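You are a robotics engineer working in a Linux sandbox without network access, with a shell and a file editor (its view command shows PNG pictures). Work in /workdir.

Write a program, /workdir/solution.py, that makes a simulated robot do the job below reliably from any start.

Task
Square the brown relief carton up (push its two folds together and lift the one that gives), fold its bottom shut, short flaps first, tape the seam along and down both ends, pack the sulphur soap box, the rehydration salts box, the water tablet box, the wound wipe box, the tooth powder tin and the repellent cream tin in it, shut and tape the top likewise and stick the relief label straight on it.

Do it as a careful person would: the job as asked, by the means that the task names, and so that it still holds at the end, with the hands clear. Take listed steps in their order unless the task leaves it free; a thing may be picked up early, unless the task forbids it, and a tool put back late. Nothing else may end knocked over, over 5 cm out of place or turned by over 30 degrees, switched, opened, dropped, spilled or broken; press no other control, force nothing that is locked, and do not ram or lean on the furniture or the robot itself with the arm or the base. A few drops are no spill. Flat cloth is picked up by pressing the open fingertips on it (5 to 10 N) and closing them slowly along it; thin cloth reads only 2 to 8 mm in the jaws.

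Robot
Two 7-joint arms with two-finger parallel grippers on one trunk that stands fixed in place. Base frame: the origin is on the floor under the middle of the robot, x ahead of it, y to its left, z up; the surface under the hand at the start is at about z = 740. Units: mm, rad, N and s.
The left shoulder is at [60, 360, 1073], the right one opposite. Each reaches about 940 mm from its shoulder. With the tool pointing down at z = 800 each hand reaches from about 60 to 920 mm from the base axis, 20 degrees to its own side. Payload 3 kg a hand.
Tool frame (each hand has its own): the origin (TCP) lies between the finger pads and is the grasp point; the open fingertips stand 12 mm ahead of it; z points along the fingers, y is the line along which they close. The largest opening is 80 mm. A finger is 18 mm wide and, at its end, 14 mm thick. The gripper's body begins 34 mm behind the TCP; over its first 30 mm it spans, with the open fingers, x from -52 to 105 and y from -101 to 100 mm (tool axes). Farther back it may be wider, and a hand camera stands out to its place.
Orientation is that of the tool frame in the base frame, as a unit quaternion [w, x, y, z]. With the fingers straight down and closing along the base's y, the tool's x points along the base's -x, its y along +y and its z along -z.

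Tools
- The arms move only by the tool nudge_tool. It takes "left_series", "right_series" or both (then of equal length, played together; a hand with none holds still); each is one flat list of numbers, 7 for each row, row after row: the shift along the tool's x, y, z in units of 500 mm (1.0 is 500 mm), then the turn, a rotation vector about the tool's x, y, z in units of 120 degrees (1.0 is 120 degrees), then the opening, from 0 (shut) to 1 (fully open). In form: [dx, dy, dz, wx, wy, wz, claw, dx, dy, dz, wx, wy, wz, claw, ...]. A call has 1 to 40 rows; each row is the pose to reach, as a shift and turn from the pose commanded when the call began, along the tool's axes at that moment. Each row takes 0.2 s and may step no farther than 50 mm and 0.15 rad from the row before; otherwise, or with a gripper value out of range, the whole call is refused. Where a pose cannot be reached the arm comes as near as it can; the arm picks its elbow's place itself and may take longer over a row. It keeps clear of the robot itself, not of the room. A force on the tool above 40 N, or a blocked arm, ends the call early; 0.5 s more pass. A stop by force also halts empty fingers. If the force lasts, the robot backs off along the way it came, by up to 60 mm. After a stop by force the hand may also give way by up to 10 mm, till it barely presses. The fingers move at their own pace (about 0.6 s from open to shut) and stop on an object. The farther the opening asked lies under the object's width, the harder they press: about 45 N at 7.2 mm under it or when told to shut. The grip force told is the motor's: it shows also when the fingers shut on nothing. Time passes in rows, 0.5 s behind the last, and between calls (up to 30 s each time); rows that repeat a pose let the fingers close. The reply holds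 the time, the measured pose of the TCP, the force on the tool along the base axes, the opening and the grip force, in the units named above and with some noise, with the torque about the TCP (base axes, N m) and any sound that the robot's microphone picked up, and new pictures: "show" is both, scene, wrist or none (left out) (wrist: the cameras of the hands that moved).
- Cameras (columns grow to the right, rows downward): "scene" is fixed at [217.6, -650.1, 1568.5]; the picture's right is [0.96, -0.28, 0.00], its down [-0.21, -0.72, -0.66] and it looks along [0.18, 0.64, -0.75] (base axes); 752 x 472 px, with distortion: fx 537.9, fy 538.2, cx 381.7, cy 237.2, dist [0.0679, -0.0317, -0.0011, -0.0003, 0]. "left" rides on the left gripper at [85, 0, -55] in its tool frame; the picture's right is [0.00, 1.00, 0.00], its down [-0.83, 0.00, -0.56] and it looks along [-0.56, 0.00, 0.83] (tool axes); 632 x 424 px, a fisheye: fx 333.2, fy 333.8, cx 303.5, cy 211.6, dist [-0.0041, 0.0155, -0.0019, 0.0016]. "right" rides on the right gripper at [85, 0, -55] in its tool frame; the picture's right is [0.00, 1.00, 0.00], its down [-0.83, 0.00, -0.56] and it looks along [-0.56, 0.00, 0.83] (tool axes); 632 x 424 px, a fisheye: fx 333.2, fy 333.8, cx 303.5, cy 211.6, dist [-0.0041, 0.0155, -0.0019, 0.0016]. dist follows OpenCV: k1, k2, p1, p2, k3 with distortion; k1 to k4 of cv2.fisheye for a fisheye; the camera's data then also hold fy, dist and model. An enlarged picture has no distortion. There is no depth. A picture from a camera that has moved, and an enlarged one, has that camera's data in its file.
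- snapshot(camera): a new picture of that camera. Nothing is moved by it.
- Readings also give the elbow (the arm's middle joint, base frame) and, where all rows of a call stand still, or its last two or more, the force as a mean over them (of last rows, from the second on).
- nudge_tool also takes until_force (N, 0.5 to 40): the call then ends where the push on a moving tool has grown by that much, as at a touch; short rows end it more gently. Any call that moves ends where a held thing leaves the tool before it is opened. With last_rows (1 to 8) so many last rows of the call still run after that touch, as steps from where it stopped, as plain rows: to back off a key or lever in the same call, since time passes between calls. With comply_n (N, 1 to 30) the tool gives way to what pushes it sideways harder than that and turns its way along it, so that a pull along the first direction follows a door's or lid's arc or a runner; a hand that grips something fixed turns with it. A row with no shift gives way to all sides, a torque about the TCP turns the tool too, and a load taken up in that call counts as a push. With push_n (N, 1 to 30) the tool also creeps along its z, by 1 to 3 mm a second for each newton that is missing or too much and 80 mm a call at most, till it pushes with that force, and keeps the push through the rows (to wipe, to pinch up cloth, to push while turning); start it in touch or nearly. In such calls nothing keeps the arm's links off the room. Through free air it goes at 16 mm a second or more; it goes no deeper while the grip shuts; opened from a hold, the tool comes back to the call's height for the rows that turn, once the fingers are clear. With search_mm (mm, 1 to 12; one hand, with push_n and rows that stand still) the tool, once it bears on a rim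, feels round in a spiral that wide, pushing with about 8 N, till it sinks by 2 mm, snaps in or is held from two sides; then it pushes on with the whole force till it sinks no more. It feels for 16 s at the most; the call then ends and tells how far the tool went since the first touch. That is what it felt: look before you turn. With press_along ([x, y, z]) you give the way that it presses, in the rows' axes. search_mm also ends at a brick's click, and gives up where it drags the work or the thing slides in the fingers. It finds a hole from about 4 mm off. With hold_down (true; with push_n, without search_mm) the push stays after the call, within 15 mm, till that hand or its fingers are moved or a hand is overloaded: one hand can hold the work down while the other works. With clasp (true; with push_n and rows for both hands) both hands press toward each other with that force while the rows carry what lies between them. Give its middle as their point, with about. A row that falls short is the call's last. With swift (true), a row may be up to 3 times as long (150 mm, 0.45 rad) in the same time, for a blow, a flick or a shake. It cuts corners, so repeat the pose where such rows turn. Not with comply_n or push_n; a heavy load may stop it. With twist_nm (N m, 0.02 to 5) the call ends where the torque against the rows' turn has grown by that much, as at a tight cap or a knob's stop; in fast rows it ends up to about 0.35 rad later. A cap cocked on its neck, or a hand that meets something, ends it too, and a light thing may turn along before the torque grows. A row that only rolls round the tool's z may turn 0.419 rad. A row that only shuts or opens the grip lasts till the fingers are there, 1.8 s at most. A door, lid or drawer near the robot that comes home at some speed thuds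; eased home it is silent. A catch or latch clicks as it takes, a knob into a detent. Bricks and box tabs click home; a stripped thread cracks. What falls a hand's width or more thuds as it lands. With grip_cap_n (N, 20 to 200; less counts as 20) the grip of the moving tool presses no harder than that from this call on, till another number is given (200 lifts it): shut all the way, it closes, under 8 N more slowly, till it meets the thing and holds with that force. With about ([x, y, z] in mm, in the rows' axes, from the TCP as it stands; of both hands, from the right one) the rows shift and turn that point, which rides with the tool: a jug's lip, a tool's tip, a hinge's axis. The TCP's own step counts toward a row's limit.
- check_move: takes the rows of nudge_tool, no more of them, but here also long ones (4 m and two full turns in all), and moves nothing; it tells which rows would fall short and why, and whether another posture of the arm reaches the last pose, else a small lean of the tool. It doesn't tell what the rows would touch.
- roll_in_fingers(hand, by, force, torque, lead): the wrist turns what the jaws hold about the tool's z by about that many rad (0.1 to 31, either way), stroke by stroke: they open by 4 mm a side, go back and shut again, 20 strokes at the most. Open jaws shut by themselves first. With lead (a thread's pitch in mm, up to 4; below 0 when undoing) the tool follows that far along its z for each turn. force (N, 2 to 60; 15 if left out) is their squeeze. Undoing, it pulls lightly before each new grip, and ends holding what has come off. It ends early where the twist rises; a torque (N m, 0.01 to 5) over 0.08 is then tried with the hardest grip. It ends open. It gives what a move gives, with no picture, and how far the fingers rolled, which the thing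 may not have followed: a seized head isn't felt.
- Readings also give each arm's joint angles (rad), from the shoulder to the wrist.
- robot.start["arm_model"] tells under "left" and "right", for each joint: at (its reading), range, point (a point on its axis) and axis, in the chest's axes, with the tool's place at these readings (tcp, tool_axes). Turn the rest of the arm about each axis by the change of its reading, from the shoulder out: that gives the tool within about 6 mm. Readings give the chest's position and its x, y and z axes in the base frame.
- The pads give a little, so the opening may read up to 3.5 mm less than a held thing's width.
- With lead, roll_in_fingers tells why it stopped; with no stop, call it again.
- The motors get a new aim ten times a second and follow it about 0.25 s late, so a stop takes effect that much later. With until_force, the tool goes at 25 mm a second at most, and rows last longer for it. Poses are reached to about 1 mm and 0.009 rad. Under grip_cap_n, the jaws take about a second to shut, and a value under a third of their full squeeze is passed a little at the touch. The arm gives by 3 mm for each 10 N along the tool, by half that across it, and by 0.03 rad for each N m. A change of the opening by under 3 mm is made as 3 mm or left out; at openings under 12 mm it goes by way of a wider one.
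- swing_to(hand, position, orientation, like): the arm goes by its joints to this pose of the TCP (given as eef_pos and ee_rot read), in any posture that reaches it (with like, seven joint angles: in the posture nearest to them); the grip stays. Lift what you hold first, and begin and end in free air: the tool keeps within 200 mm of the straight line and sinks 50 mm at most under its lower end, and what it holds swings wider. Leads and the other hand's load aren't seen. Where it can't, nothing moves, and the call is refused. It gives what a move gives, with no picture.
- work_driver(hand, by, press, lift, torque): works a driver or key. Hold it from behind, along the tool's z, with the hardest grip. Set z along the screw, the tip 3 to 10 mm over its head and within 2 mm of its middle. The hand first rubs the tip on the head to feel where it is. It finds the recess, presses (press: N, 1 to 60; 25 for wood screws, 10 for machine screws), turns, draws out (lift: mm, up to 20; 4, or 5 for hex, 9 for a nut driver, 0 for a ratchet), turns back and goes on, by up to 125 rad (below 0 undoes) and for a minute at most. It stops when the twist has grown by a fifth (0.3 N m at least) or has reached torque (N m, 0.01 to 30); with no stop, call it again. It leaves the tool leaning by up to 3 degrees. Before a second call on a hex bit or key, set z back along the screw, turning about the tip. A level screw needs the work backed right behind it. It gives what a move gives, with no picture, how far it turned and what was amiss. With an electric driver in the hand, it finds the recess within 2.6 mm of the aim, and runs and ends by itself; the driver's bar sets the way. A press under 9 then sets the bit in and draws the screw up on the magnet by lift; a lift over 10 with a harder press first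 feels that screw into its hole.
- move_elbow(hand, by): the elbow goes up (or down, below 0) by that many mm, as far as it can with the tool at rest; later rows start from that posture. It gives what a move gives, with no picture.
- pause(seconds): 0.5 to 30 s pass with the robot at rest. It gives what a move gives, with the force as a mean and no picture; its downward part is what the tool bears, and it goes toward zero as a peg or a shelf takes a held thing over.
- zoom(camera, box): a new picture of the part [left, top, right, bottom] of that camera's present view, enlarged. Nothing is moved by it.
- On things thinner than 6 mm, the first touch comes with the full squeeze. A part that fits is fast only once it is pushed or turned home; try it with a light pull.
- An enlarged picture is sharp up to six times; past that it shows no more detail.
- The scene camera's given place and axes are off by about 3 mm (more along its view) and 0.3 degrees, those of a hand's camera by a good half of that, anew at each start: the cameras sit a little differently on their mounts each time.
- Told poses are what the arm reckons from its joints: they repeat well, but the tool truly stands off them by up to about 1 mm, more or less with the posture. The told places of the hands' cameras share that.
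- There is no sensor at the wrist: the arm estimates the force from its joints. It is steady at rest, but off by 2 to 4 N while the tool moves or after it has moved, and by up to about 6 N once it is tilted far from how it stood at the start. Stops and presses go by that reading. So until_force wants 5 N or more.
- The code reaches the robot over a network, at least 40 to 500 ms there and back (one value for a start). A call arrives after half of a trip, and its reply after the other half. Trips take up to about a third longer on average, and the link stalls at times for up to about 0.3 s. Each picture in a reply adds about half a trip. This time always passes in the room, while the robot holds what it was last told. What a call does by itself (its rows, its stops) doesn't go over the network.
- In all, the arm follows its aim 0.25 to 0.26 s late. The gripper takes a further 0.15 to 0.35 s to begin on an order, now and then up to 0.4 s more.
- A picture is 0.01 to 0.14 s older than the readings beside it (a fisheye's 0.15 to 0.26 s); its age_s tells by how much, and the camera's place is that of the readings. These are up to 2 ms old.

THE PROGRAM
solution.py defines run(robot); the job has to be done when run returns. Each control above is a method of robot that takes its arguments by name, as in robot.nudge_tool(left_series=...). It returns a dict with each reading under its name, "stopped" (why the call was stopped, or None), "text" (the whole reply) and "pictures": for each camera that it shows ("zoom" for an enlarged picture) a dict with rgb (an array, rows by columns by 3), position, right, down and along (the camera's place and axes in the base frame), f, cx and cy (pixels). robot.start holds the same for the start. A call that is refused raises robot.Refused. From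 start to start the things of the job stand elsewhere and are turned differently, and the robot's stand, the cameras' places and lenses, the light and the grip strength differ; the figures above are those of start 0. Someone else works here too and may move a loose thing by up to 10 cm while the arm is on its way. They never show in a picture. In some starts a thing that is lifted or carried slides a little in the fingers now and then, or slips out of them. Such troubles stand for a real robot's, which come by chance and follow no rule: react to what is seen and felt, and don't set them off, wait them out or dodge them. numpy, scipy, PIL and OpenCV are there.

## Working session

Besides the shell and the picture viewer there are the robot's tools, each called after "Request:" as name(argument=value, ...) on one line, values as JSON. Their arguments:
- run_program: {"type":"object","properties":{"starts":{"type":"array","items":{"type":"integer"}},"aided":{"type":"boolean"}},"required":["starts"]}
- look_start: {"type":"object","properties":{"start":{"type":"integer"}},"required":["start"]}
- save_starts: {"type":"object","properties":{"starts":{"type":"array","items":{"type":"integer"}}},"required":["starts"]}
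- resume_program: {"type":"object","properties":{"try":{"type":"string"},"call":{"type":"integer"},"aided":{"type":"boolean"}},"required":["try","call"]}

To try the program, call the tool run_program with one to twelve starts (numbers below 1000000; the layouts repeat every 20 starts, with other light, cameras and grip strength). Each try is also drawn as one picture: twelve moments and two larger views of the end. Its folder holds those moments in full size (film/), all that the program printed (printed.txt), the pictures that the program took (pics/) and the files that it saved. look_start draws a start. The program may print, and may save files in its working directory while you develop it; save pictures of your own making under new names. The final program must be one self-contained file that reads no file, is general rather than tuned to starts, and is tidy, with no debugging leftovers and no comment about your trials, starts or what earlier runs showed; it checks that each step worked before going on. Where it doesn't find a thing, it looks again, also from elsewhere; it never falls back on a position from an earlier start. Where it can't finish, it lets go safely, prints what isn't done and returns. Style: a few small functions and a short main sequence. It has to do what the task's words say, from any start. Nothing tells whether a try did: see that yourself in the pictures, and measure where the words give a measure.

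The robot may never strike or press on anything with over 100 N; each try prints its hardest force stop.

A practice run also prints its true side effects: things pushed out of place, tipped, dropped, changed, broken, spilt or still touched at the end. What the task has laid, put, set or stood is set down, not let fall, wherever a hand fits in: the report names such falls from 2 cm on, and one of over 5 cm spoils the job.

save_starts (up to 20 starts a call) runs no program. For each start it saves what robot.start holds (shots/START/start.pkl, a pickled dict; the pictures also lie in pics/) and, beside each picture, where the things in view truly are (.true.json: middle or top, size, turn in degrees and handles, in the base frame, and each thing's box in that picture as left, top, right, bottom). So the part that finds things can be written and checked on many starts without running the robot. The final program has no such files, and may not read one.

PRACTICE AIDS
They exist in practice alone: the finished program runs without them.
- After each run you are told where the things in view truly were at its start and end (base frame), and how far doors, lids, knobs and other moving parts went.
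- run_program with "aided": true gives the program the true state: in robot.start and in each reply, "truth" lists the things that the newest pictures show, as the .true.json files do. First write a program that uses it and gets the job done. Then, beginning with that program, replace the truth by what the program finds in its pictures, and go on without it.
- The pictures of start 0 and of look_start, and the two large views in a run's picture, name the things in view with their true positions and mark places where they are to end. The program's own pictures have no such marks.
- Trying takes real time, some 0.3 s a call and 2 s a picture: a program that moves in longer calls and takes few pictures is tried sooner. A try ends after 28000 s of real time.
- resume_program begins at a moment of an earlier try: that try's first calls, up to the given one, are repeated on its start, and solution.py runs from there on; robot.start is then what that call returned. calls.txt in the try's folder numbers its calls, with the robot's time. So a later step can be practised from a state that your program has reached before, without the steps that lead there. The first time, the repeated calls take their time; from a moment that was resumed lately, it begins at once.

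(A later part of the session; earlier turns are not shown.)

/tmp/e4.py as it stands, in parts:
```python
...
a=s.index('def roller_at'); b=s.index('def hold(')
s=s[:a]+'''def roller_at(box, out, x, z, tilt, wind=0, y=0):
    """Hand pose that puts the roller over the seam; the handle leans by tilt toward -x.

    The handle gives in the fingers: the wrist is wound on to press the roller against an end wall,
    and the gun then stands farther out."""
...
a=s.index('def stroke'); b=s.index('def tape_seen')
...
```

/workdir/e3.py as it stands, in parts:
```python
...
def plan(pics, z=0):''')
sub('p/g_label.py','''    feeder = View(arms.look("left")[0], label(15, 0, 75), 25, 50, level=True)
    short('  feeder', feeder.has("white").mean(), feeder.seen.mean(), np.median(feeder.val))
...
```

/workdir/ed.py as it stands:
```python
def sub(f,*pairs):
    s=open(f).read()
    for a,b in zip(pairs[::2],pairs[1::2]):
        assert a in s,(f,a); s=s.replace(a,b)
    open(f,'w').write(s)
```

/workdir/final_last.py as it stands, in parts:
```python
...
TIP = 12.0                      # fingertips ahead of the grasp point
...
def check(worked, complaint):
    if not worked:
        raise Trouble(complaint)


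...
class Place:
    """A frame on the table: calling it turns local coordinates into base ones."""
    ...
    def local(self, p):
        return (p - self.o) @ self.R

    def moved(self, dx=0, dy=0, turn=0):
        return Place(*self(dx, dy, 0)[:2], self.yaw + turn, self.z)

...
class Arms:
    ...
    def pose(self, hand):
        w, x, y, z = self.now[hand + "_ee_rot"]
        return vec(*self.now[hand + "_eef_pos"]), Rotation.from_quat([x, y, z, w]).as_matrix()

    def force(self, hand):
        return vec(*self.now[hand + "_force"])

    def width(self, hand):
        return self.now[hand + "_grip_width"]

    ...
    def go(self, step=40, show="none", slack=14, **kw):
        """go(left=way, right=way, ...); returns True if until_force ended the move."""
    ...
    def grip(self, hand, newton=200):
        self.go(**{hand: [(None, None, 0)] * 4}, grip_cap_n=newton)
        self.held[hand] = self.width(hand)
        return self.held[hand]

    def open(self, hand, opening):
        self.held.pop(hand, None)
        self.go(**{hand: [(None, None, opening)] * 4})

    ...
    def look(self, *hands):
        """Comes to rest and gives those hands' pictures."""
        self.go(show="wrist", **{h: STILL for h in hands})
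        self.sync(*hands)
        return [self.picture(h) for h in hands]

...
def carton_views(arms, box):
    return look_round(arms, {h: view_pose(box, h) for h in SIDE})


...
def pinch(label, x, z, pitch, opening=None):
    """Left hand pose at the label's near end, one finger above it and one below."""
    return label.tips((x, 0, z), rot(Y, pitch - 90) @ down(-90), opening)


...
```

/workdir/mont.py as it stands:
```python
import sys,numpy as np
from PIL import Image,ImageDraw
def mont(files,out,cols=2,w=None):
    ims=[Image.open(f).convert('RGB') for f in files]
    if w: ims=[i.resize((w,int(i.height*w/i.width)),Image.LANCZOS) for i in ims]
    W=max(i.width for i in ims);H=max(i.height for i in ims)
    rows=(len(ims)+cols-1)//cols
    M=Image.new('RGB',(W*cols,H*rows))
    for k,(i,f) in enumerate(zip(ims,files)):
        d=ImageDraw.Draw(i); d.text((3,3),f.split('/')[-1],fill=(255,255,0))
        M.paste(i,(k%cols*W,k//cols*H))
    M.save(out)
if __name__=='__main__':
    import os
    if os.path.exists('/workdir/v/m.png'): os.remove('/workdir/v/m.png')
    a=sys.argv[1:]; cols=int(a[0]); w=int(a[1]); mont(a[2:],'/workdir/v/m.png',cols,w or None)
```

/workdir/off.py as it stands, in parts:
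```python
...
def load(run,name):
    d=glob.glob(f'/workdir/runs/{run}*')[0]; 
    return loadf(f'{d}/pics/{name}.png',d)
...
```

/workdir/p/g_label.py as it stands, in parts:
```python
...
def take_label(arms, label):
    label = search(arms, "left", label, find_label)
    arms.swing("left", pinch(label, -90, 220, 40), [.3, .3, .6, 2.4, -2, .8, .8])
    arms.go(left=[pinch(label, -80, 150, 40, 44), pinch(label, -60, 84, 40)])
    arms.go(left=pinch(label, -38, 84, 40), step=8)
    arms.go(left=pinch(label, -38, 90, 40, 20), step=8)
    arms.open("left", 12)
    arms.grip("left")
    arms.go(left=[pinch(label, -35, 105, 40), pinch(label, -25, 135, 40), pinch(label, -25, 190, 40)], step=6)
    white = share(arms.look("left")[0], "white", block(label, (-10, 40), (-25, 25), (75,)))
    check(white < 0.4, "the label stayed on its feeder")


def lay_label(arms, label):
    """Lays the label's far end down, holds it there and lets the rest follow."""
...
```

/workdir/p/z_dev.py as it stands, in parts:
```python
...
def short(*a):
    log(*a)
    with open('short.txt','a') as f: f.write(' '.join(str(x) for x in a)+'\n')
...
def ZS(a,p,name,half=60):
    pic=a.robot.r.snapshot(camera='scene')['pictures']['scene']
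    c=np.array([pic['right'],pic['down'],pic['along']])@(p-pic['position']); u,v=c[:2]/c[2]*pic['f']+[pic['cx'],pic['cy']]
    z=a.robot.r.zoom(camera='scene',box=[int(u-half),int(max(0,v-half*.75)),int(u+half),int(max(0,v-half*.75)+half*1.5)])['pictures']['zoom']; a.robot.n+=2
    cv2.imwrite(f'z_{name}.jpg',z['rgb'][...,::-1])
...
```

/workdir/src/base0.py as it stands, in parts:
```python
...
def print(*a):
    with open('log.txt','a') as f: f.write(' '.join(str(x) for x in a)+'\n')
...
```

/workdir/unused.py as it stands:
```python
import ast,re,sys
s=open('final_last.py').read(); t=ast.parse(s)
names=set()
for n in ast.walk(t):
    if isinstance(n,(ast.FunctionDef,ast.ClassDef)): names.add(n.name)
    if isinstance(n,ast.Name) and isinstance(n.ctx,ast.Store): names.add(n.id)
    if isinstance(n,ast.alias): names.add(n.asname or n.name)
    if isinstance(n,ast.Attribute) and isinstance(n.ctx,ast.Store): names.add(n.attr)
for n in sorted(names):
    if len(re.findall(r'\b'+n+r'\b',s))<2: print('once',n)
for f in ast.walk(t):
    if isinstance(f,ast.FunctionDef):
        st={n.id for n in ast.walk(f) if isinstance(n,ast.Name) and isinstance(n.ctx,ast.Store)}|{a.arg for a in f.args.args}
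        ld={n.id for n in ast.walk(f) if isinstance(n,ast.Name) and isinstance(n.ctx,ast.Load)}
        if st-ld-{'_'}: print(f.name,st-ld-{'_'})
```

```bash
cd /workdir; python3 - <<'E'
import json,glob
for f in glob.glob('shots/1022/pics/*.true.json'):
    for t in json.load(open(f))['things']:
        if 'label' in t['name']: print(f,t)
E
ls -d runs/*_start*2 | awk -F_start '$2%20==2' | tr '\n' ' '; cat p/z_dev.py; cat res.sh mk.sh; cat src/full.py; python3 mont.py 2 700 v/l_458_left.png v/l_462_left.png
```

```text
shots/1022/pics/000_scene.true.json {'name': 'relief label', 'centre': [655.0, -25.0, 815.0], 'size': [91.0, 110.0, 0.0], 'yaw': -92.0, 'tilt': 0, 'foot_top_z': [814.0, 816.0], 'box': [236, 205, 307, 263]}
shots/1022/pics/000_scene.true.json {'name': 'label feeder', 'centre': [683.0, -25.0, 777.0], 'size': [120.0, 118.0, 75.0], 'yaw': -92.0, 'tilt': 0, 'foot_top_z': [740.0, 815.0], 'box': [222, 195, 306, 277]}
shots/1022/pics/000_right.true.json {'name': 'relief label', 'centre': [655.0, -25.0, 815.0], 'size': [91.0, 110.0, 0.0], 'yaw': -92.0, 'tilt': 0, 'foot_top_z': [814.0, 816.0], 'box': [507, 139, 585, 217]}
shots/1022/pics/000_right.true.json {'name': 'label feeder', 'centre': [683.0, -25.0, 777.0], 'size': [120.0, 118.0, 75.0], 'yaw': -92.0, 'tilt': 0, 'foot_top_z': [740.0, 815.0], 'box': [474, 140, 580, 235]}
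shots/1022/pics/000_left.true.json {'name': 'relief label', 'centre': [655.0, -25.0, 815.0], 'size': [91.0, 110.0, 0.0], 'yaw': -92.0, 'tilt': 0, 'foot_top_z': [814.0, 816.0], 'box': [87, 81, 205, 201]}
shots/1022/pics/000_left.true.json {'name': 'label feeder', 'centre': [683.0, -25.0, 777.0], 'size': [120.0, 118.0, 75.0], 'yaw': -92.0, 'tilt': 0, 'foot_top_z': [740.0, 815.0], 'box': [88, 99, 233, 225]}
runs/007_start2 runs/086_start2 runs/093_start2 runs/097_start2 runs/100_start2 runs/126_start2 runs/128_start2 runs/129_start2 runs/134_start22 runs/137_start102 runs/151_start242 runs/158_start322 runs/164_start322 runs/165_start1002 runs/169_start322 runs/173_start322 runs/174_start1022 # ======== dev harness
import json, builtins, pickle
def log(*a):
    with open('log.txt','a') as f: f.write(' '.join(str(x) for x in a)+'\n')
def short(*a):
    log(*a)
    with open('short.txt','a') as f: f.write(' '.join(str(x) for x in a)+'\n')
SPY=[]; ARMS=[]
class Spy:
    def __init__(s,r): s.r=r; s.start=r.start; s.Refused=r.Refused; s.n=N0; s.truth={}; s.new={}; s.take(r.start); SPY.append(s)
    def take(s,o):
        s.new={t['name']:t for t in o.get('truth',[]) or []}
        for k in('carton leaflet','label feeder'):
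            if k in s.new and k in s.truth:
                d=np.subtract(s.new[k]['centre']+[s.new[k]['yaw']],s.truth[k]['centre']+[s.truth[k]['yaw']])
                if abs(d).max()>1: short('MOVED',s.n,k,d)
        s.truth.update(s.new)
    def __getattr__(s,k):
        def f(**kw):
            try: o=getattr(s.r,k)(**kw)
            except s.r.Refused as e:
                short('REFUSED',s.n+1,k,kw.get('hand'),str(e)[:200]); raise
            s.n+=1
            if o.get('pictures'): s.take(o)
            hs=[h for h in('left','right') if h+'_series' in kw or kw.get('hand')==h]
            if k in('nudge_tool','swing_to','move_elbow'):
                (short if o['stopped'] and 'as was asked' not in o['stopped'] else log)(f"{s.n}[{o['time']:.0f}]{'S' if k=='swing_to' else ''}"+''.join(f" {h[0]}{np.round(o[h+'_eef_pos']).astype(int).tolist()} F{np.round(o[h+'_force']).astype(int).tolist()}"+(f" w{o[h+'_grip_width']}" if o[h+'_grip_force']>2 else '')+(f" q{np.round(o[h+'_joint angles'],1).tolist()}" if not QUIET else '') for h in hs).replace(', ',','),(o['stopped'] or '')[8:130])
            ex=[l for l in o['text'].split('\n') if not l.startswith(('left_','right_','time','chest','left joints','right joints','stops so far','stopped in'))]
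            if ex and k not in('zoom','snapshot'): short(f'   {s.n} TEXT',str(ex)[:200])
            return o
        return f
def P(p): return f"({p.o[0]:.0f},{p.o[1]:.0f},{p.yaw:.1f})" if p else 'None'
def dump(b):
    short('edges',*np.round([b.front,b.right,b.left,b.back]),'open',P(b.opening),'park',P(b.park),'spot',P(b.spot),'worth %.0f'%b.worth(b.spot))
    json.dump(SPY[0].truth,open('truth.json','w')); pickle.dump(({**ARMS[0].squint,'gain':ARMS[0].gain},{k:(v.o[0],v.o[1],v.yaw) for k,v in vars(b).items() if isinstance(v,Place)},{k:(v.o[0],v.o[1],v.yaw) for k,(v,_) in b.goods.items()},[b.front,b.right,b.left,b.back]),open('bench.pkl','wb'))
def tr(new,*more):
    out=[]
    for n,t in new.items():
        if n=='brown relief carton' and 'carton' in more: out.append(f"C{t['centre']} y{t['yaw']} t{t['tilt']}")
        elif n.endswith('inside') and 'carton' in more: out.append(f"I{t['top']}")
        elif 'now' in t and 'carton' in more:
            if abs(t['now'])>1.5: out.append(f"{''.join(w[0] if w!='back' else 'k' for w in n[20:].split())} {t['now']:.0f}")
        elif 'now' not in t and 'carton' not in n and any(m in n for m in more): out.append(f"{t.get('centre')} y{t.get('yaw')} t{t.get('tilt')}")
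    return ' '.join(sorted(out)).replace('.0','').replace(', ',',')
def T(a,*more):
    a.robot.snapshot(camera='scene'); short('   T',tr(SPY[0].new,*more))
_fit=fit
def fit(pics,colour,shape,guesses,steps,glossy=False):
    r=_fit(pics,colour,shape,guesses,steps,glossy)
    key={'card':'carton','white':'relief label','yellow':'soap','blue':'water','orange':'salts','green':'wipe','purple':'repellent','red':'tooth' if glossy else 'gun'}[colour]
    short(f'  fit@{SPY[0].n}',key,P(r[0]),np.round(r[1]).astype(int).tolist() or '','%.2f'%r[2],*([int(r[3])] if len(steps)==4 and glossy else []),'|',tr(SPY[0].new,key))
    views,scores,solids=DBG.pop(); ims=[]
    for v in views:
        im=np.uint8(np.clip(cv2.cvtColor(cv2.merge([v.hue,v.sat,v.val]),cv2.COLOR_HSV2BGR),0,255))
        cv2.drawContours(im,cv2.findContours(v.cover(solids),cv2.RETR_LIST,cv2.CHAIN_APPROX_NONE)[0],-1,(255,0,255),1); ims.append(im)
    cv2.imwrite(f'fit_{SPY[0].n:03d}_{key.split()[-1]}.jpg',np.hstack(ims))
    return r
_ff=find_fallen
def find_fallen(pics,allowed,seam):
    g=_ff(pics,allowed,seam); views,best,area=DBG.pop()
    short(f'  fallen@{SPY[0].n}',np.round(best).astype(int).tolist(),int(area),'|',tr(SPY[0].new,'gun')); G=Place(*best); ims=[]
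    for v in views:
        im=np.uint8(np.clip(1.3*cv2.cvtColor(cv2.merge([v.hue,v.sat,v.val]),cv2.COLOR_HSV2BGR),0,255))
        for m in gun_parts(G,v): cv2.drawContours(im,cv2.findContours(np.uint8(m),cv2.RETR_LIST,cv2.CHAIN_APPROX_NONE)[0],-1,(255,0,255),1)
        ims.append(im)
    cv2.imwrite(f'fallen_{SPY[0].n:03d}.jpg',np.hstack(ims)); return g
def traced(name):
    f=globals()[name]
    def g(*a,**k):
        short(f'> {name} @{SPY[0].n}',*[x for x in a if isinstance(x,str)]); return f(*a,**k)
    globals()[name]=g
for _n in 'take_gun recover_gun drag_gun turn_gun stroke grab set_aside stow relocate take_label lay_label'.split():
    if _n in globals(): traced(_n)
def INHAND(a,n):
    a.go(show="wrist",right=STILL); p=a.picture("right"); pickle.dump((a.now['pictures']['right'],a.pose('right'),a.squint['right'],a.gain['right'],SPY[0].new.get('red tape gun')),open(f'in_{SPY[0].n:03d}{n}.pkl','wb'))
def REP(a,box): log('     rep',(a.force('right')@box.R).round(1),a.width('right'),a.now['right_grip_force'])
def peek(a,cam,box):
    return a.robot.zoom(camera=cam,box=box)['pictures']['zoom']
def RETRY(e):
    import traceback; short('RETRY',SPY[0].n,e,[f.name+':%d'%f.lineno for f in traceback.extract_tb(e.__traceback__) if f.name not in('g','run','main','go','both','check','attempt')])
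def steps(a,b,first=0,last=99):
    for name,f in STEPS[first:last]:
        short(f'>> {name} @{SPY[0].n}'); attempt(a,b,f)
    log('DONE')
def run(robot):
    a=Arms(Spy(robot)); ARMS.append(a)
    for h,_ in HANDS:
        a.aim[h]=(*a.pose(h),0 if a.now[h+'_grip_force']>5 else min(80,a.width(h)))
    try: main(a)
    except Trouble as e:
        import traceback; short('TROUBLE',SPY[0].n,e,[f.name+':%d'%f.lineno for f in traceback.extract_tb(e.__traceback__) if f.name not in('g','run','main','go','both')]); robot.snapshot(camera='scene')
    except Exception as e:
        import traceback; short(traceback.format_exc()[-500:]); robot.snapshot(camera='scene')

def restore(a,run):
    sq,pl,goods,e=pickle.load(open(run,'rb')) if isinstance(run,str) else pickle.loads(run)
    a.gain=sq.pop('gain',a.gain); a.squint=sq; b=Bench.__new__(Bench)
    for k,v in pl.items(): setattr(b,k,Place(*v))
    b.gun_home=b.gun; b.tube=b.box=b.crease=b.flaps=None; b.packed=[]; b.failed=[]; b.goods={k:(Place(*v),GOODS[k][1]) for k,v in goods.items()}; b.front,b.right,b.left,b.back=e
    b.feeder=[(b.label.moved(28), (120, 118, 76)), (b.label, (110, 91, 76))]
    return b
def CK(a,**ways):
    rows=a.rows({h:w if isinstance(w,list) else [w] for h,w in ways.items()},40)[:40]
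    o=a.robot.r.check_move(**{h+'_series':a.series(h,rows) for h in ways})
    return f'{len(rows)} rows: '+' '.join(o['text'].split('\n'))[:170]
def J(a): short('  J',*[np.round(a.now[h+'_joint angles'],2).tolist() for h,_ in HANDS],a.now['left_elbow'],a.now['right_elbow'])
def tails(pics,box,top):
    ims=[]
    for pic,s in zip(pics,(1,-1)):
        pts=box.points(np.array([[(s*LONG,y,top-z) for y in np.arange(-80,80,.5)] for z in np.arange(-10,100,.5)]))
        im=np.uint8(np.clip(1.6*cv2.cvtColor(cv2.merge(sample(pic,pts)),cv2.COLOR_HSV2BGR),0,255))
        for z in (0,50): im[2*z+20,:30]=255
        ims.append(im)
    for pic in pics:
        pts=box.points(np.array([[(x,y,top) for x in np.arange(-120,120,.75)] for y in np.arange(-82.5,82.5,.75)]))
        ims.append(np.uint8(np.clip(1.3*cv2.cvtColor(cv2.merge(sample(pic,pts)),cv2.COLOR_HSV2BGR),0,255)))
    def red(im): h,s,v=cv2.split(cv2.cvtColor(np.float32(im),cv2.COLOR_BGR2HSV)); return s*(1-wrap(h)/60)
    out=[]
    for im in ims[:2]:
        r=red(im); c=r[:,135:185].mean(1)-r[:,np.r_[60:90,230:260]].mean(1); d=c[60:210]; g=d[:-6]-d[6:]; out.append(round((g.argmax()+63)/2-13))
    for im,sl in ((ims[2],slice(220,290)),(ims[3],slice(30,100))):
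        r=red(im)[:,sl].mean(1); k=np.convolve(r,np.ones(64),'same'); out.append(round((k[60:160].argmax().item()+60)*.75-82.5-.4,1))
    short('  tails,centre',out)
    cv2.imwrite(f'tape_{SPY[0].n:03d}.jpg',np.hstack(ims))
_ts=tape_seen
def tape_seen(pics,box,top):
    tails(pics,box,top); r=_ts(pics,box,top); short('  tape',np.round(r,2)); return r
def ZS(a,p,name,half=60):
    pic=a.robot.r.snapshot(camera='scene')['pictures']['scene']
    c=np.array([pic['right'],pic['down'],pic['along']])@(p-pic['position']); u,v=c[:2]/c[2]*pic['f']+[pic['cx'],pic['cy']]
    z=a.robot.r.zoom(camera='scene',box=[int(u-half),int(max(0,v-half*.75)),int(u+half),int(max(0,v-half*.75)+half*1.5)])['pictures']['zoom']; a.robot.n+=2
    cv2.imwrite(f'z_{name}.jpg',z['rgb'][...,::-1])
def LW(a,*tag):
    a.robot.snapshot(camera='scene'); t=SPY[0].new; w=[v['now'] for n,v in t.items() if n.endswith(('left wall','right wall'))]+[180-v['now'] for n,v in t.items() if n.endswith('back wall')]
    c=t.get('brown relief carton',{})
    short(*tag,'F',a.force('left').round()[1:],a.force('right').round()[1:],'z',round(a.pose('left')[0][2]-740,1),round(a.pose('right')[0][2]-740,1),'wall',w[:1],'tilt',c.get('tilt'),c.get('centre'))
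def ENDS(a,box,top,name):
    """close, sharp views of both end walls"""
    ims=[]
    for h,s in HANDS:
        take_over(a,h); a.travel(h,camera_pose(box(s*LONG,0,top-45),box.yaw-50-s*88,48,270),ANY); p=a.look(h)[0]
        pts=box.points(np.array([[(s*LONG,y,top-z) for y in np.arange(-70,70,.25)] for z in np.arange(-10,100,.25)]))
        im=cv2.cvtColor(cv2.merge(sample(p,pts)),cv2.COLOR_HSV2BGR); im=np.uint8(np.clip(im*150/np.median(im[...,2]),0,255))
        for z in range(0,91,10): im[4*z+40,:(30 if z%50 else 60)]=255
        ims.append(im)
    cv2.imwrite(f'ends_{name}.jpg',np.hstack(ims))
#!/bin/bash
# res.sh RUN N0 [QUIET] : dev build with the bench of RUN; src/e.py uses B(a)
cd /workdir; (cat p/[a-y]_*.py; echo; echo "N0=${2:-0}; QUIET=${3:-0}"; python3 -c "
import glob;print('BENCHPK=',repr(open(glob.glob('/workdir/runs/$1*/bench.pkl')[0],'rb').read()))"; echo "def B(a): return restore(a,BENCHPK)"; cat p/z_dev.py src/e.py) > solution.py; python3 -m py_compile solution.py
#!/bin/bash
# mk.sh N0 : dev build
cd /workdir; (cat p/[a-y]_*.py; echo; echo "N0=${1:-0}; QUIET=${2:-0}"; cat p/z_dev.py src/e.py) > solution.py; python3 -m py_compile solution.py
def main(a):
    b=Bench(a); dump(b); steps(a,b)
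```

View /workdir/v/m.png

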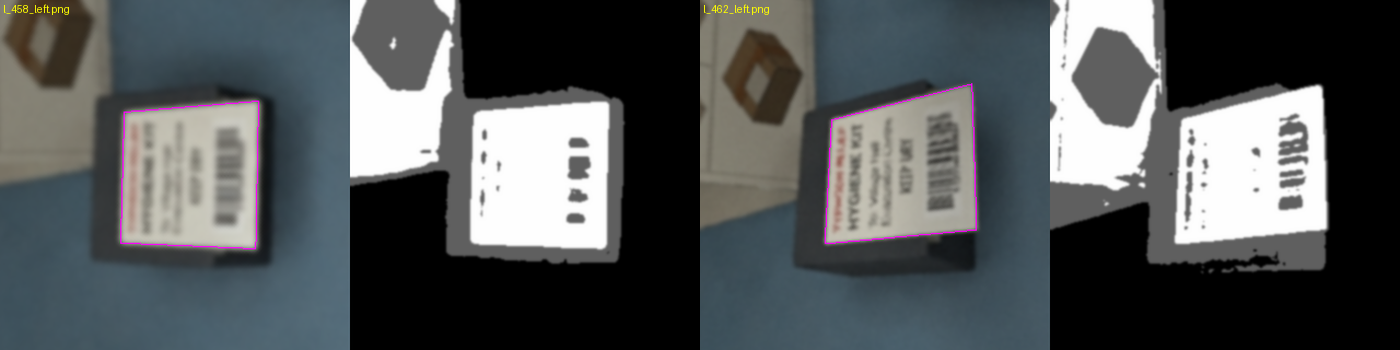

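```bash
cd /workdir; cat > src/e.py <<'E'
def main(a):
    L=Place(655,-25,-2)
    def rep(t):
        p,R=a.pose('left'); short(t,'tip',L.local(p+TIP*R[:,2]).round(1),'F',a.force('left'),'w',a.width('left'),a.now['left_grip_force'],np.round(a.now['left_joint angles'],2).tolist())
    rep('start'); short(a.now['text'][-300:])
    a.aim['left']=(*a.pose('left'),12)
    a.robot.snapshot(camera='left')
    ZS(a,L(-38,0,75),'a',50)
    try: a.grip('left')
    except Trouble as e: short(e)
    rep('gripped')
    a.robot.snapshot(camera='left')
E
./mk.sh 413 0
```

```text
(no output)
```

Request:
resume_program(try="174_start1022", call=413, aided=true)

```text
start 1022: the program ran to its end; ended at 1102 s after 5 calls; force stops 0; side effects: relief label is still touched; relief label does not stay where it was left; picture: runs/176_start1022/film.png
truly, at the start (base frame, mm): brown relief carton middle [474.0, -235.0, 742.0], turned -77.0 degrees; sulphur soap box middle [457.0, 142.0, 754.0], turned 134.0 degrees; brown relief carton inside top [435.0, -243.0, 838.0], turned -77.0 degrees; rehydration salts box middle [481.0, 11.0, 756.0], turned -164.0 degrees; water tablet box middle [581.0, 120.0, 752.0], turned 178.0 degrees; wound wipe box middle [442.0, -72.0, 755.0], turned -174.0 degrees; tooth powder tin middle [666.0, 91.0, 757.0], turned -93.0 degrees; repellent cream tin middle [728.0, 169.0, 754.0], turned -162.0 degrees; relief label middle [655.0, -25.0, 815.0], turned -92.0 degrees; label feeder middle [683.0, -25.0, 777.0], turned -92.0 degrees; brown relief carton back top flap middle [607.0, -399.0, 752.0], turned to 0.0 degrees (shut 90.0, open 0.0); brown relief carton back wall middle [516.0, -420.0, 752.0], turned to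 178.0 degrees (shut 90.0, open 0.0); brown relief carton back bottom flap middle [424.0, -440.0, 752.0], turned to 0.0 degrees (shut 90.0, open 0.0); brown relief carton left top flap middle [558.0, -200.0, 749.0], turned to 0.0 degrees (shut 90.0, open 0.0); brown relief carton front top flap middle [565.0, -214.0, 742.0], turned to 0.0 degrees (shut 90.0, open 0.0); brown relief carton left wall middle [471.0, -220.0, 749.0], turned to 2.0 degrees (shut 90.0, open 0.0)
truly, at the end (base frame, mm): brown relief carton middle [539.0, -157.0, 787.0], turned -25.0 degrees; relief label middle [653.0, -25.0, 837.0], turned -92.0 degrees; label feeder middle [683.0, -26.0, 777.0], turned -92.0 degrees; brown relief carton front top flap middle [518.0, -201.0, 833.0], turned to 90.2 degrees (shut 90.0, open 0.0); brown relief carton right top flap middle [555.0, -271.0, 829.0], turned to 90.0 degrees (shut 90.0, open 0.0); brown relief carton left top flap middle [440.0, -218.0, 829.0], turned to 90.0 degrees (shut 90.0, open 0.0); brown relief carton right wall middle [599.0, -292.0, 787.0], turned to 90.3 degrees (shut 90.0, open 0.0); brown relief carton left wall middle [396.0, -198.0, 787.0], turned to 90.3 degrees (shut 90.0, open 0.0); brown relief carton back top flap middle [477.0, -289.0, 833.0], turned to 90.1 degrees (shut 90.0, open 0.0); brown relief carton back wall middle [456.0, -332.0, 787.0], turned to 89.8 degrees (shut 90.0, open 0.0); carton leaflet middle [892.0, -247.0, 873.0], turned -86.0 degrees
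truly, parts that move: brown relief carton back top flap turns from 90 (shut) to 0 (open) degrees: 0 at the start, -99.4 to 90.3 on the way, 90.1 at the end; brown relief carton back wall turns from 90 (shut) to 0 (open) degrees: 178 at the start, 45 to 178 on the way, 89.8 at the end; brown relief carton back bottom flap turns from 90 (shut) to 0 (open) degrees: 0 at the start, 0 to 90.3 on the way, 90 at the end; brown relief carton left top flap turns from 90 (shut) to 0 (open) degrees: 0 at the start, 0 to 99.9 on the way, 90 at the end; brown relief carton front top flap turns from 90 (shut) to 0 (open) degrees: 0 at the start, -98.7 to 90.7 on the way, 90.2 at the end; brown relief carton left wall turns from 90 (shut) to 0 (open) degrees: 2 at the start, 2 to 135 on the way, 90.3 at the end; brown relief carton front bottom flap turns from 90 (shut) to 0 (open) degrees: 0 at the start, -0.1 to 90.3 on the way, 90 at the end; brown relief carton left bottom flap turns from 90 (shut) to 0 (open) degrees: 0 at the start, 0 to 146.9 on the way, 89.8 at the end
```

```bash
cd /workdir; ls runs | tail -3; ls runs/176_start1022 runs/176_start1022/pics; cat runs/176_start1022/short.txt; cat runs/176_start1022/log.txt | tail
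```

```text
174_start1022
174_start1023
176_start1022
runs/176_start1022:
calls.txt
film
film.png
log.txt
pics
printed.txt
short.txt
solution.py
z_a.jpg

runs/176_start1022/pics:
469_left.json
469_left.png
470_scene.json
470_scene.png
471_zoom.json
471_zoom.png
473_left.json
473_left.png
start tip [-37.3   0.3  89.9] F [ 0.2  0.7 -1.2] w 11.9 0.1 [0.13, 0.69, 0.56, 1.96, -2.02, 0.73, 0.65]
 79.9
right_grip_force: 0.1
right_joint angles: [-0.208, -0.284, -0.124, 1.972, 0.201, 1.532, -1.911]
right_elbow: [48.1, -368.1, 1398.8]
left joints allow a turn about the tool's z of: [4.363, -1.92]
chest position: [0.1, -0.0, 1073.0]
chest axes: [[1.0, 0.0, 0.0], [0.0, 1.0, 0.0], [0.0, 0.0, 1.0]]
gripped tip [-36.5   0.7  90.8] F [1.4 0.5 0.5] w 0.3 34.4 [0.13, 0.69, 0.56, 1.96, -2.02, 0.73, 0.65]
start tip [-37.3   0.3  89.9] F [ 0.2  0.7 -1.2] w 11.9 0.1 [0.13, 0.69, 0.56, 1.96, -2.02, 0.73, 0.65]
 79.9
right_grip_force: 0.1
right_joint angles: [-0.208, -0.284, -0.124, 1.972, 0.201, 1.532, -1.911]
right_elbow: [48.1, -368.1, 1398.8]
left joints allow a turn about the tool's z of: [4.363, -1.92]
chest position: [0.1, -0.0, 1073.0]
chest axes: [[1.0, 0.0, 0.0], [0.0, 1.0, 0.0], [0.0, 0.0, 1.0]]
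417[1101] l[609,-23,838] F[1,0,0] w0.3 q[0.1,0.7,0.6,2.0,-2.0,0.7,0.7] 
gripped tip [-36.5   0.7  90.8] F [1.4 0.5 0.5] w 0.3 34.4 [0.13, 0.69, 0.56, 1.96, -2.02, 0.73, 0.65]
```

```bash
cd /workdir; cat > src/e.py <<'E'
def main(a):
    L=Place(655,-25,-2)
    def rep(t):
        p,R=a.pose('left'); short(t,a.now['time'],'tip',L.local(p+TIP*R[:,2]).round(1),'F',a.force('left'),'w',a.width('left'),a.now['left_grip_force'])
    rep('start')
    a.aim['left']=pinch(L,-38,90,40,12)
    try: a.grip('left')
    except Trouble as e:
        short(e); rep('stopped'); a.robot.snapshot(camera='left'); a.grip('left')
    rep('gripped')
    a.robot.snapshot(camera='left')
E
./mk.sh 413 0; R=runs/176_start1022; python3 mont.py 3 520 $R/z_a.jpg $R/pics/469_left.png $R/pics/473_left.png
```

```text
(no output)
```

View /workdir/v/m.png

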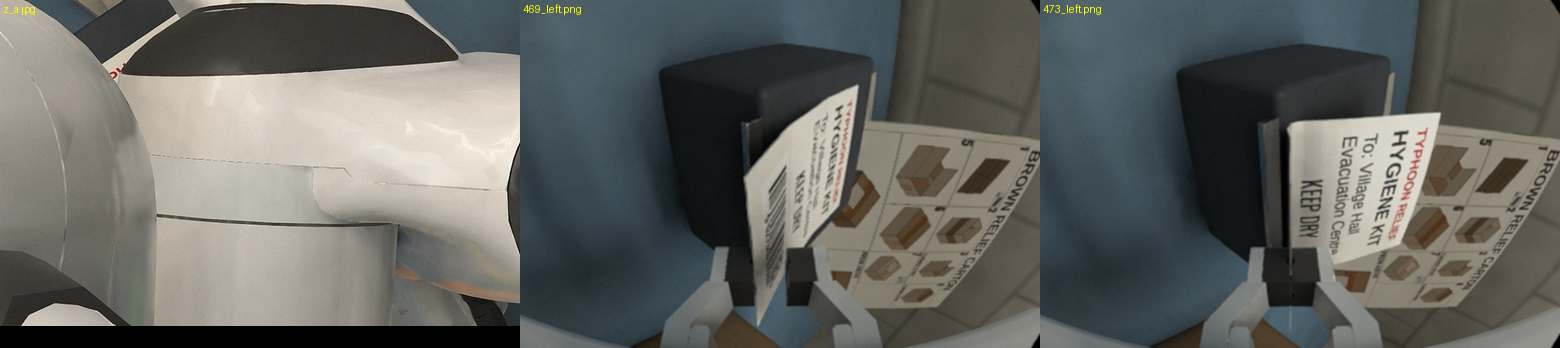

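Request:
resume_program(try="174_start1022", call=413)

```text
start 1022: the program ran to its end; ended at 1102 s after 4 calls; force stops 1, the hardest at 40 N; side effects: relief label is still touched; picture: runs/177_start1022/film.png
truly, at the start (base frame, mm): brown relief carton middle [474.0, -235.0, 742.0], turned -77.0 degrees; sulphur soap box middle [457.0, 142.0, 754.0], turned 134.0 degrees; brown relief carton inside top [435.0, -243.0, 838.0], turned -77.0 degrees; rehydration salts box middle [481.0, 11.0, 756.0], turned -164.0 degrees; water tablet box middle [581.0, 120.0, 752.0], turned 178.0 degrees; wound wipe box middle [442.0, -72.0, 755.0], turned -174.0 degrees; tooth powder tin middle [666.0, 91.0, 757.0], turned -93.0 degrees; repellent cream tin middle [728.0, 169.0, 754.0], turned -162.0 degrees; relief label middle [655.0, -25.0, 815.0], turned -92.0 degrees; label feeder middle [683.0, -25.0, 777.0], turned -92.0 degrees; brown relief carton back top flap middle [607.0, -399.0, 752.0], turned to 0.0 degrees (shut 90.0, open 0.0); brown relief carton back wall middle [516.0, -420.0, 752.0], turned to 178.0 degrees (shut 90.0, open 0.0); brown relief carton back bottom flap middle [424.0, -440.0, 752.0], turned to 0.0 degrees (shut 90.0, open 0.0); brown relief carton left top flap middle [558.0, -200.0, 749.0], turned to 0.0 degrees (shut 90.0, open 0.0); brown relief carton front top flap middle [565.0, -214.0, 742.0], turned to 0.0 degrees (shut 90.0, open 0.0); brown relief carton left wall middle [471.0, -220.0, 749.0], turned to 2.0 degrees (shut 90.0, open 0.0)
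truly, at the end (base frame, mm): brown relief carton middle [539.0, -157.0, 787.0], turned -25.0 degrees; relief label middle [661.0, -25.0, 827.0], turned -92.0 degrees; label feeder middle [682.0, -26.0, 777.0], turned -92.0 degrees; brown relief carton front top flap middle [518.0, -201.0, 833.0], turned to 90.2 degrees (shut 90.0, open 0.0); brown relief carton right top flap middle [555.0, -271.0, 829.0], turned to 90.0 degrees (shut 90.0, open 0.0); brown relief carton left top flap middle [440.0, -218.0, 829.0], turned to 90.0 degrees (shut 90.0, open 0.0); brown relief carton right wall middle [599.0, -292.0, 787.0], turned to 90.3 degrees (shut 90.0, open 0.0); brown relief carton left wall middle [396.0, -198.0, 787.0], turned to 90.3 degrees (shut 90.0, open 0.0); brown relief carton back top flap middle [477.0, -289.0, 833.0], turned to 90.1 degrees (shut 90.0, open 0.0); brown relief carton back wall middle [456.0, -332.0, 787.0], turned to 89.8 degrees (shut 90.0, open 0.0); carton leaflet middle [892.0, -247.0, 873.0], turned -86.0 degrees
truly, parts that move: brown relief carton back top flap turns from 90 (shut) to 0 (open) degrees: 0 at the start, 0 to 90.1 on the way, 90.1 at the end; brown relief carton back wall turns from 90 (shut) to 0 (open) degrees: 178 at the start, 89.8 to 178 on the way, 89.8 at the end; brown relief carton back bottom flap turns from 90 (shut) to 0 (open) degrees: 0 at the start, 0 to 0 on the way, 0 at the end; brown relief carton left top flap turns from 90 (shut) to 0 (open) degrees: 0 at the start, 0 to 90 on the way, 90 at the end; brown relief carton front top flap turns from 90 (shut) to 0 (open) degrees: 0 at the start, 0 to 90.2 on the way, 90.2 at the end; brown relief carton left wall turns from 90 (shut) to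 0 (open) degrees: 2 at the start, 2 to 90.3 on the way, 90.3 at the end; brown relief carton right top flap turns from 90 (shut) to 0 (open) degrees: 90 at the start, 90 to 90 on the way, 90 at the end; brown relief carton right wall turns from 90 (shut) to 0 (open) degrees: 90.3 at the start, 90.3 to 90.3 on the way, 90.3 at the end
```

```bash
cd /workdir; R=runs/177_start1022; cat $R/short.txt; ls $R/pics; python3 mont.py 2 632 $R/pics/*left.png; grep -h -A8 '> take_label' runs/173_start*/log.txt | grep -E ' w[0-9]' | head -20; grep -l 'passed its limit' runs/1[3-7]*/short.txt | wc -l;  for f in runs/*/short.txt; do awk '/> take_label/{t=1} /> lay_label/{t=0} t&&/passed its limit/{print FILENAME, $0}' $f; done | cut -c1-220
```

```text
start 1097.9 tip [-37.3   0.3  89.9] F [ 0.2  0.7 -1.2] w 11.9 0.1
414[1099] l[611,-23,839] F[0,0,-2] w0.3 q[0.1,0.7,0.6,2.0,-2.0,0.7,0.7] in row 1 (left hand): the force on the tool passed its limit at 40 N (the readings are from after the stop); the commanded
stopped in row 1 (left hand): the force on the tool passed its limit at 40 N (the readings are from after the stop); the commanded pose is now the measured one
stopped 1099.2 tip [-35.2   0.7  91.6] F [-0.5 -0.4 -1.7] w 0.3 34.2
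gripped 1101.3 tip [-35.2   0.7  91.3] F [-1.2  0.8 -1.6] w 0.3 33.7
471_left.json
471_left.png
473_left.json
473_left.png
4
runs/097_start11/short.txt 311[934] l[472,66,836] F[2,0,4] w0.4 q[-1.2,-1.0,2.1,2.6,0.1,-0.4,-0.3] in row 1 (left hand): the force on the tool passed its limit at 40 N (the readings are from after the stop); the commande
runs/097_start11/short.txt TROUBLE 311 stopped in row 1 (left hand): the force on the tool passed its limit at 40 N (the readings are from after the stop); the commanded pose is now the measured one ['stick_label:1174', 
```

View /workdir/v/m.png

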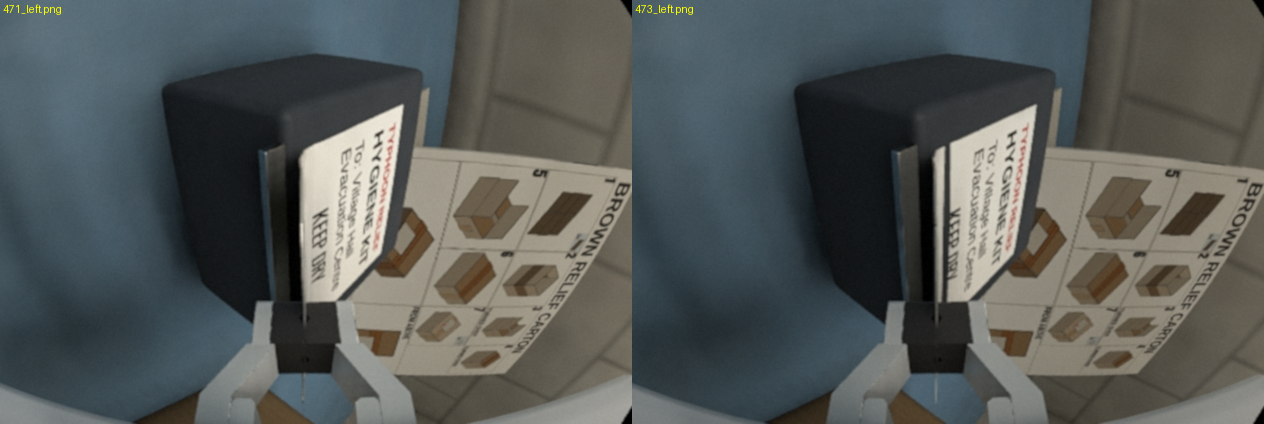

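```bash
cd /workdir; cp -r p p_bak12; python3 - <<'E'
from ed import sub
import inspect; print(inspect.getsource(sub))
E
cat final.sh
```

```text
def sub(f,*pairs):
    s=open(f).read()
    for a,b in zip(pairs[::2],pairs[1::2]):
        assert a in s,(f,a); s=s.replace(a,b)
    open(f,'w').write(s)

#!/bin/bash
# final.sh : the self-contained program, without the dev hooks
cd /workdir; cat p/[a-y]_*.py | grep -vE '^\s*(DBG|short\(|REP\(|RETRY\()' > solution.py; python3 -m py_compile solution.py; cp solution.py final_last.py
grep -nE 'DBG|short\(|REP\(|RETRY|truth|open\(.*\.(txt|pkl|json)' solution.py; wc -l solution.py
```

```bash
cd /workdir; python3 - <<'E'
from ed import sub
sub('p/g_label.py','''    arms.open("left", 12)
    arms.grip("left")
''','''    arms.open("left", 12)
    with suppress(Trouble):     # a tug of the label as the fingers meet can end the first squeeze
        arms.grip("left")
    check(arms.grip("left") < 5, "the fingers did not shut on the label")
''')
E
cat > src/e.py <<'E'
def main(a):
    L=Place(655,-25,-2); box=Place(498,-245,-25)
    a.aim['left']=pinch(L,-38,90,40,12)
    with suppress(Trouble): a.grip('left')
    check(a.grip("left") < 5, "the fingers did not shut on the label")
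    a.go(left=[pinch(L, -35, 105, 40), pinch(L, -25, 135, 40), pinch(L, -25, 190, 40)], step=6)
    a.look('left')
    lay_label(a,box.moved(0,46))
    carton_views(a,box)
E
./mk.sh 413 0
```

```text
(no output)
```

Request:
resume_program(try="174_start1022", call=413)

```text
start 1022: the program ran to its end; ended at 1153 s after 23 calls; force stops 1, the hardest at 40 N; side effects: none; picture: runs/178_start1022/film.png
truly, at the start (base frame, mm): brown relief carton middle [474.0, -235.0, 742.0], turned -77.0 degrees; sulphur soap box middle [457.0, 142.0, 754.0], turned 134.0 degrees; brown relief carton inside top [435.0, -243.0, 838.0], turned -77.0 degrees; rehydration salts box middle [481.0, 11.0, 756.0], turned -164.0 degrees; water tablet box middle [581.0, 120.0, 752.0], turned 178.0 degrees; wound wipe box middle [442.0, -72.0, 755.0], turned -174.0 degrees; tooth powder tin middle [666.0, 91.0, 757.0], turned -93.0 degrees; repellent cream tin middle [728.0, 169.0, 754.0], turned -162.0 degrees; relief label middle [655.0, -25.0, 815.0], turned -92.0 degrees; label feeder middle [683.0, -25.0, 777.0], turned -92.0 degrees; brown relief carton back top flap middle [607.0, -399.0, 752.0], turned to 0.0 degrees (shut 90.0, open 0.0); brown relief carton back wall middle [516.0, -420.0, 752.0], turned to 178.0 degrees (shut 90.0, open 0.0); brown relief carton back bottom flap middle [424.0, -440.0, 752.0], turned to 0.0 degrees (shut 90.0, open 0.0); brown relief carton left top flap middle [558.0, -200.0, 749.0], turned to 0.0 degrees (shut 90.0, open 0.0); brown relief carton front top flap middle [565.0, -214.0, 742.0], turned to 0.0 degrees (shut 90.0, open 0.0); brown relief carton left wall middle [471.0, -220.0, 749.0], turned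 to 2.0 degrees (shut 90.0, open 0.0)
truly, at the end (base frame, mm): brown relief carton middle [538.0, -157.0, 787.0], turned -25.0 degrees; relief label middle [521.0, -206.0, 835.0], turned -115.0 degrees; brown relief carton back top flap middle [476.0, -289.0, 833.0], turned to 89.9 degrees (shut 90.0, open 0.0); brown relief carton left top flap middle [439.0, -218.0, 829.0], turned to 89.9 degrees (shut 90.0, open 0.0); brown relief carton front top flap middle [518.0, -201.0, 833.0], turned to 90.2 degrees (shut 90.0, open 0.0); brown relief carton right top flap middle [555.0, -271.0, 829.0], turned to 89.9 degrees (shut 90.0, open 0.0)
truly, parts that move: brown relief carton back top flap turns from 90 (shut) to 0 (open) degrees: 0 at the start, 0 to 90.1 on the way, 89.9 at the end; brown relief carton back wall turns from 90 (shut) to 0 (open) degrees: 178 at the start, 89.7 to 178 on the way, 89.7 at the end; brown relief carton back bottom flap turns from 90 (shut) to 0 (open) degrees: 0 at the start, 0 to 0 on the way, 0 at the end; brown relief carton left top flap turns from 90 (shut) to 0 (open) degrees: 0 at the start, 0 to 90 on the way, 89.9 at the end; brown relief carton front top flap turns from 90 (shut) to 0 (open) degrees: 0 at the start, 0 to 90.2 on the way, 90.2 at the end; brown relief carton left wall turns from 90 (shut) to 0 (open) degrees: 2 at the start, 2 to 90.3 on the way, 90.3 at the end; brown relief carton right top flap turns from 90 (shut) to 0 (open) degrees: 90 at the start, 89.9 to 90 on the way, 89.9 at the end; brown relief carton right wall turns from 90 (shut) to 0 (open) degrees: 90.3 at the start, 90.2 to 90.3 on the way, 90.3 at the end
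```

```bash
cd /workdir; ./final.sh; python3 unused.py; awk 'length>120' solution.py | wc -l; diff final_174.py solution.py
```

```text
1615 solution.py
once __call__
once run
0
1517c1517,1519
<     arms.grip("left")
---
>     with suppress(Trouble):     # a tug of the label as the fingers meet can end the first squeeze
>         arms.grip("left")
>     check(arms.grip("left") < 5, "the fingers did not shut on the label")
```

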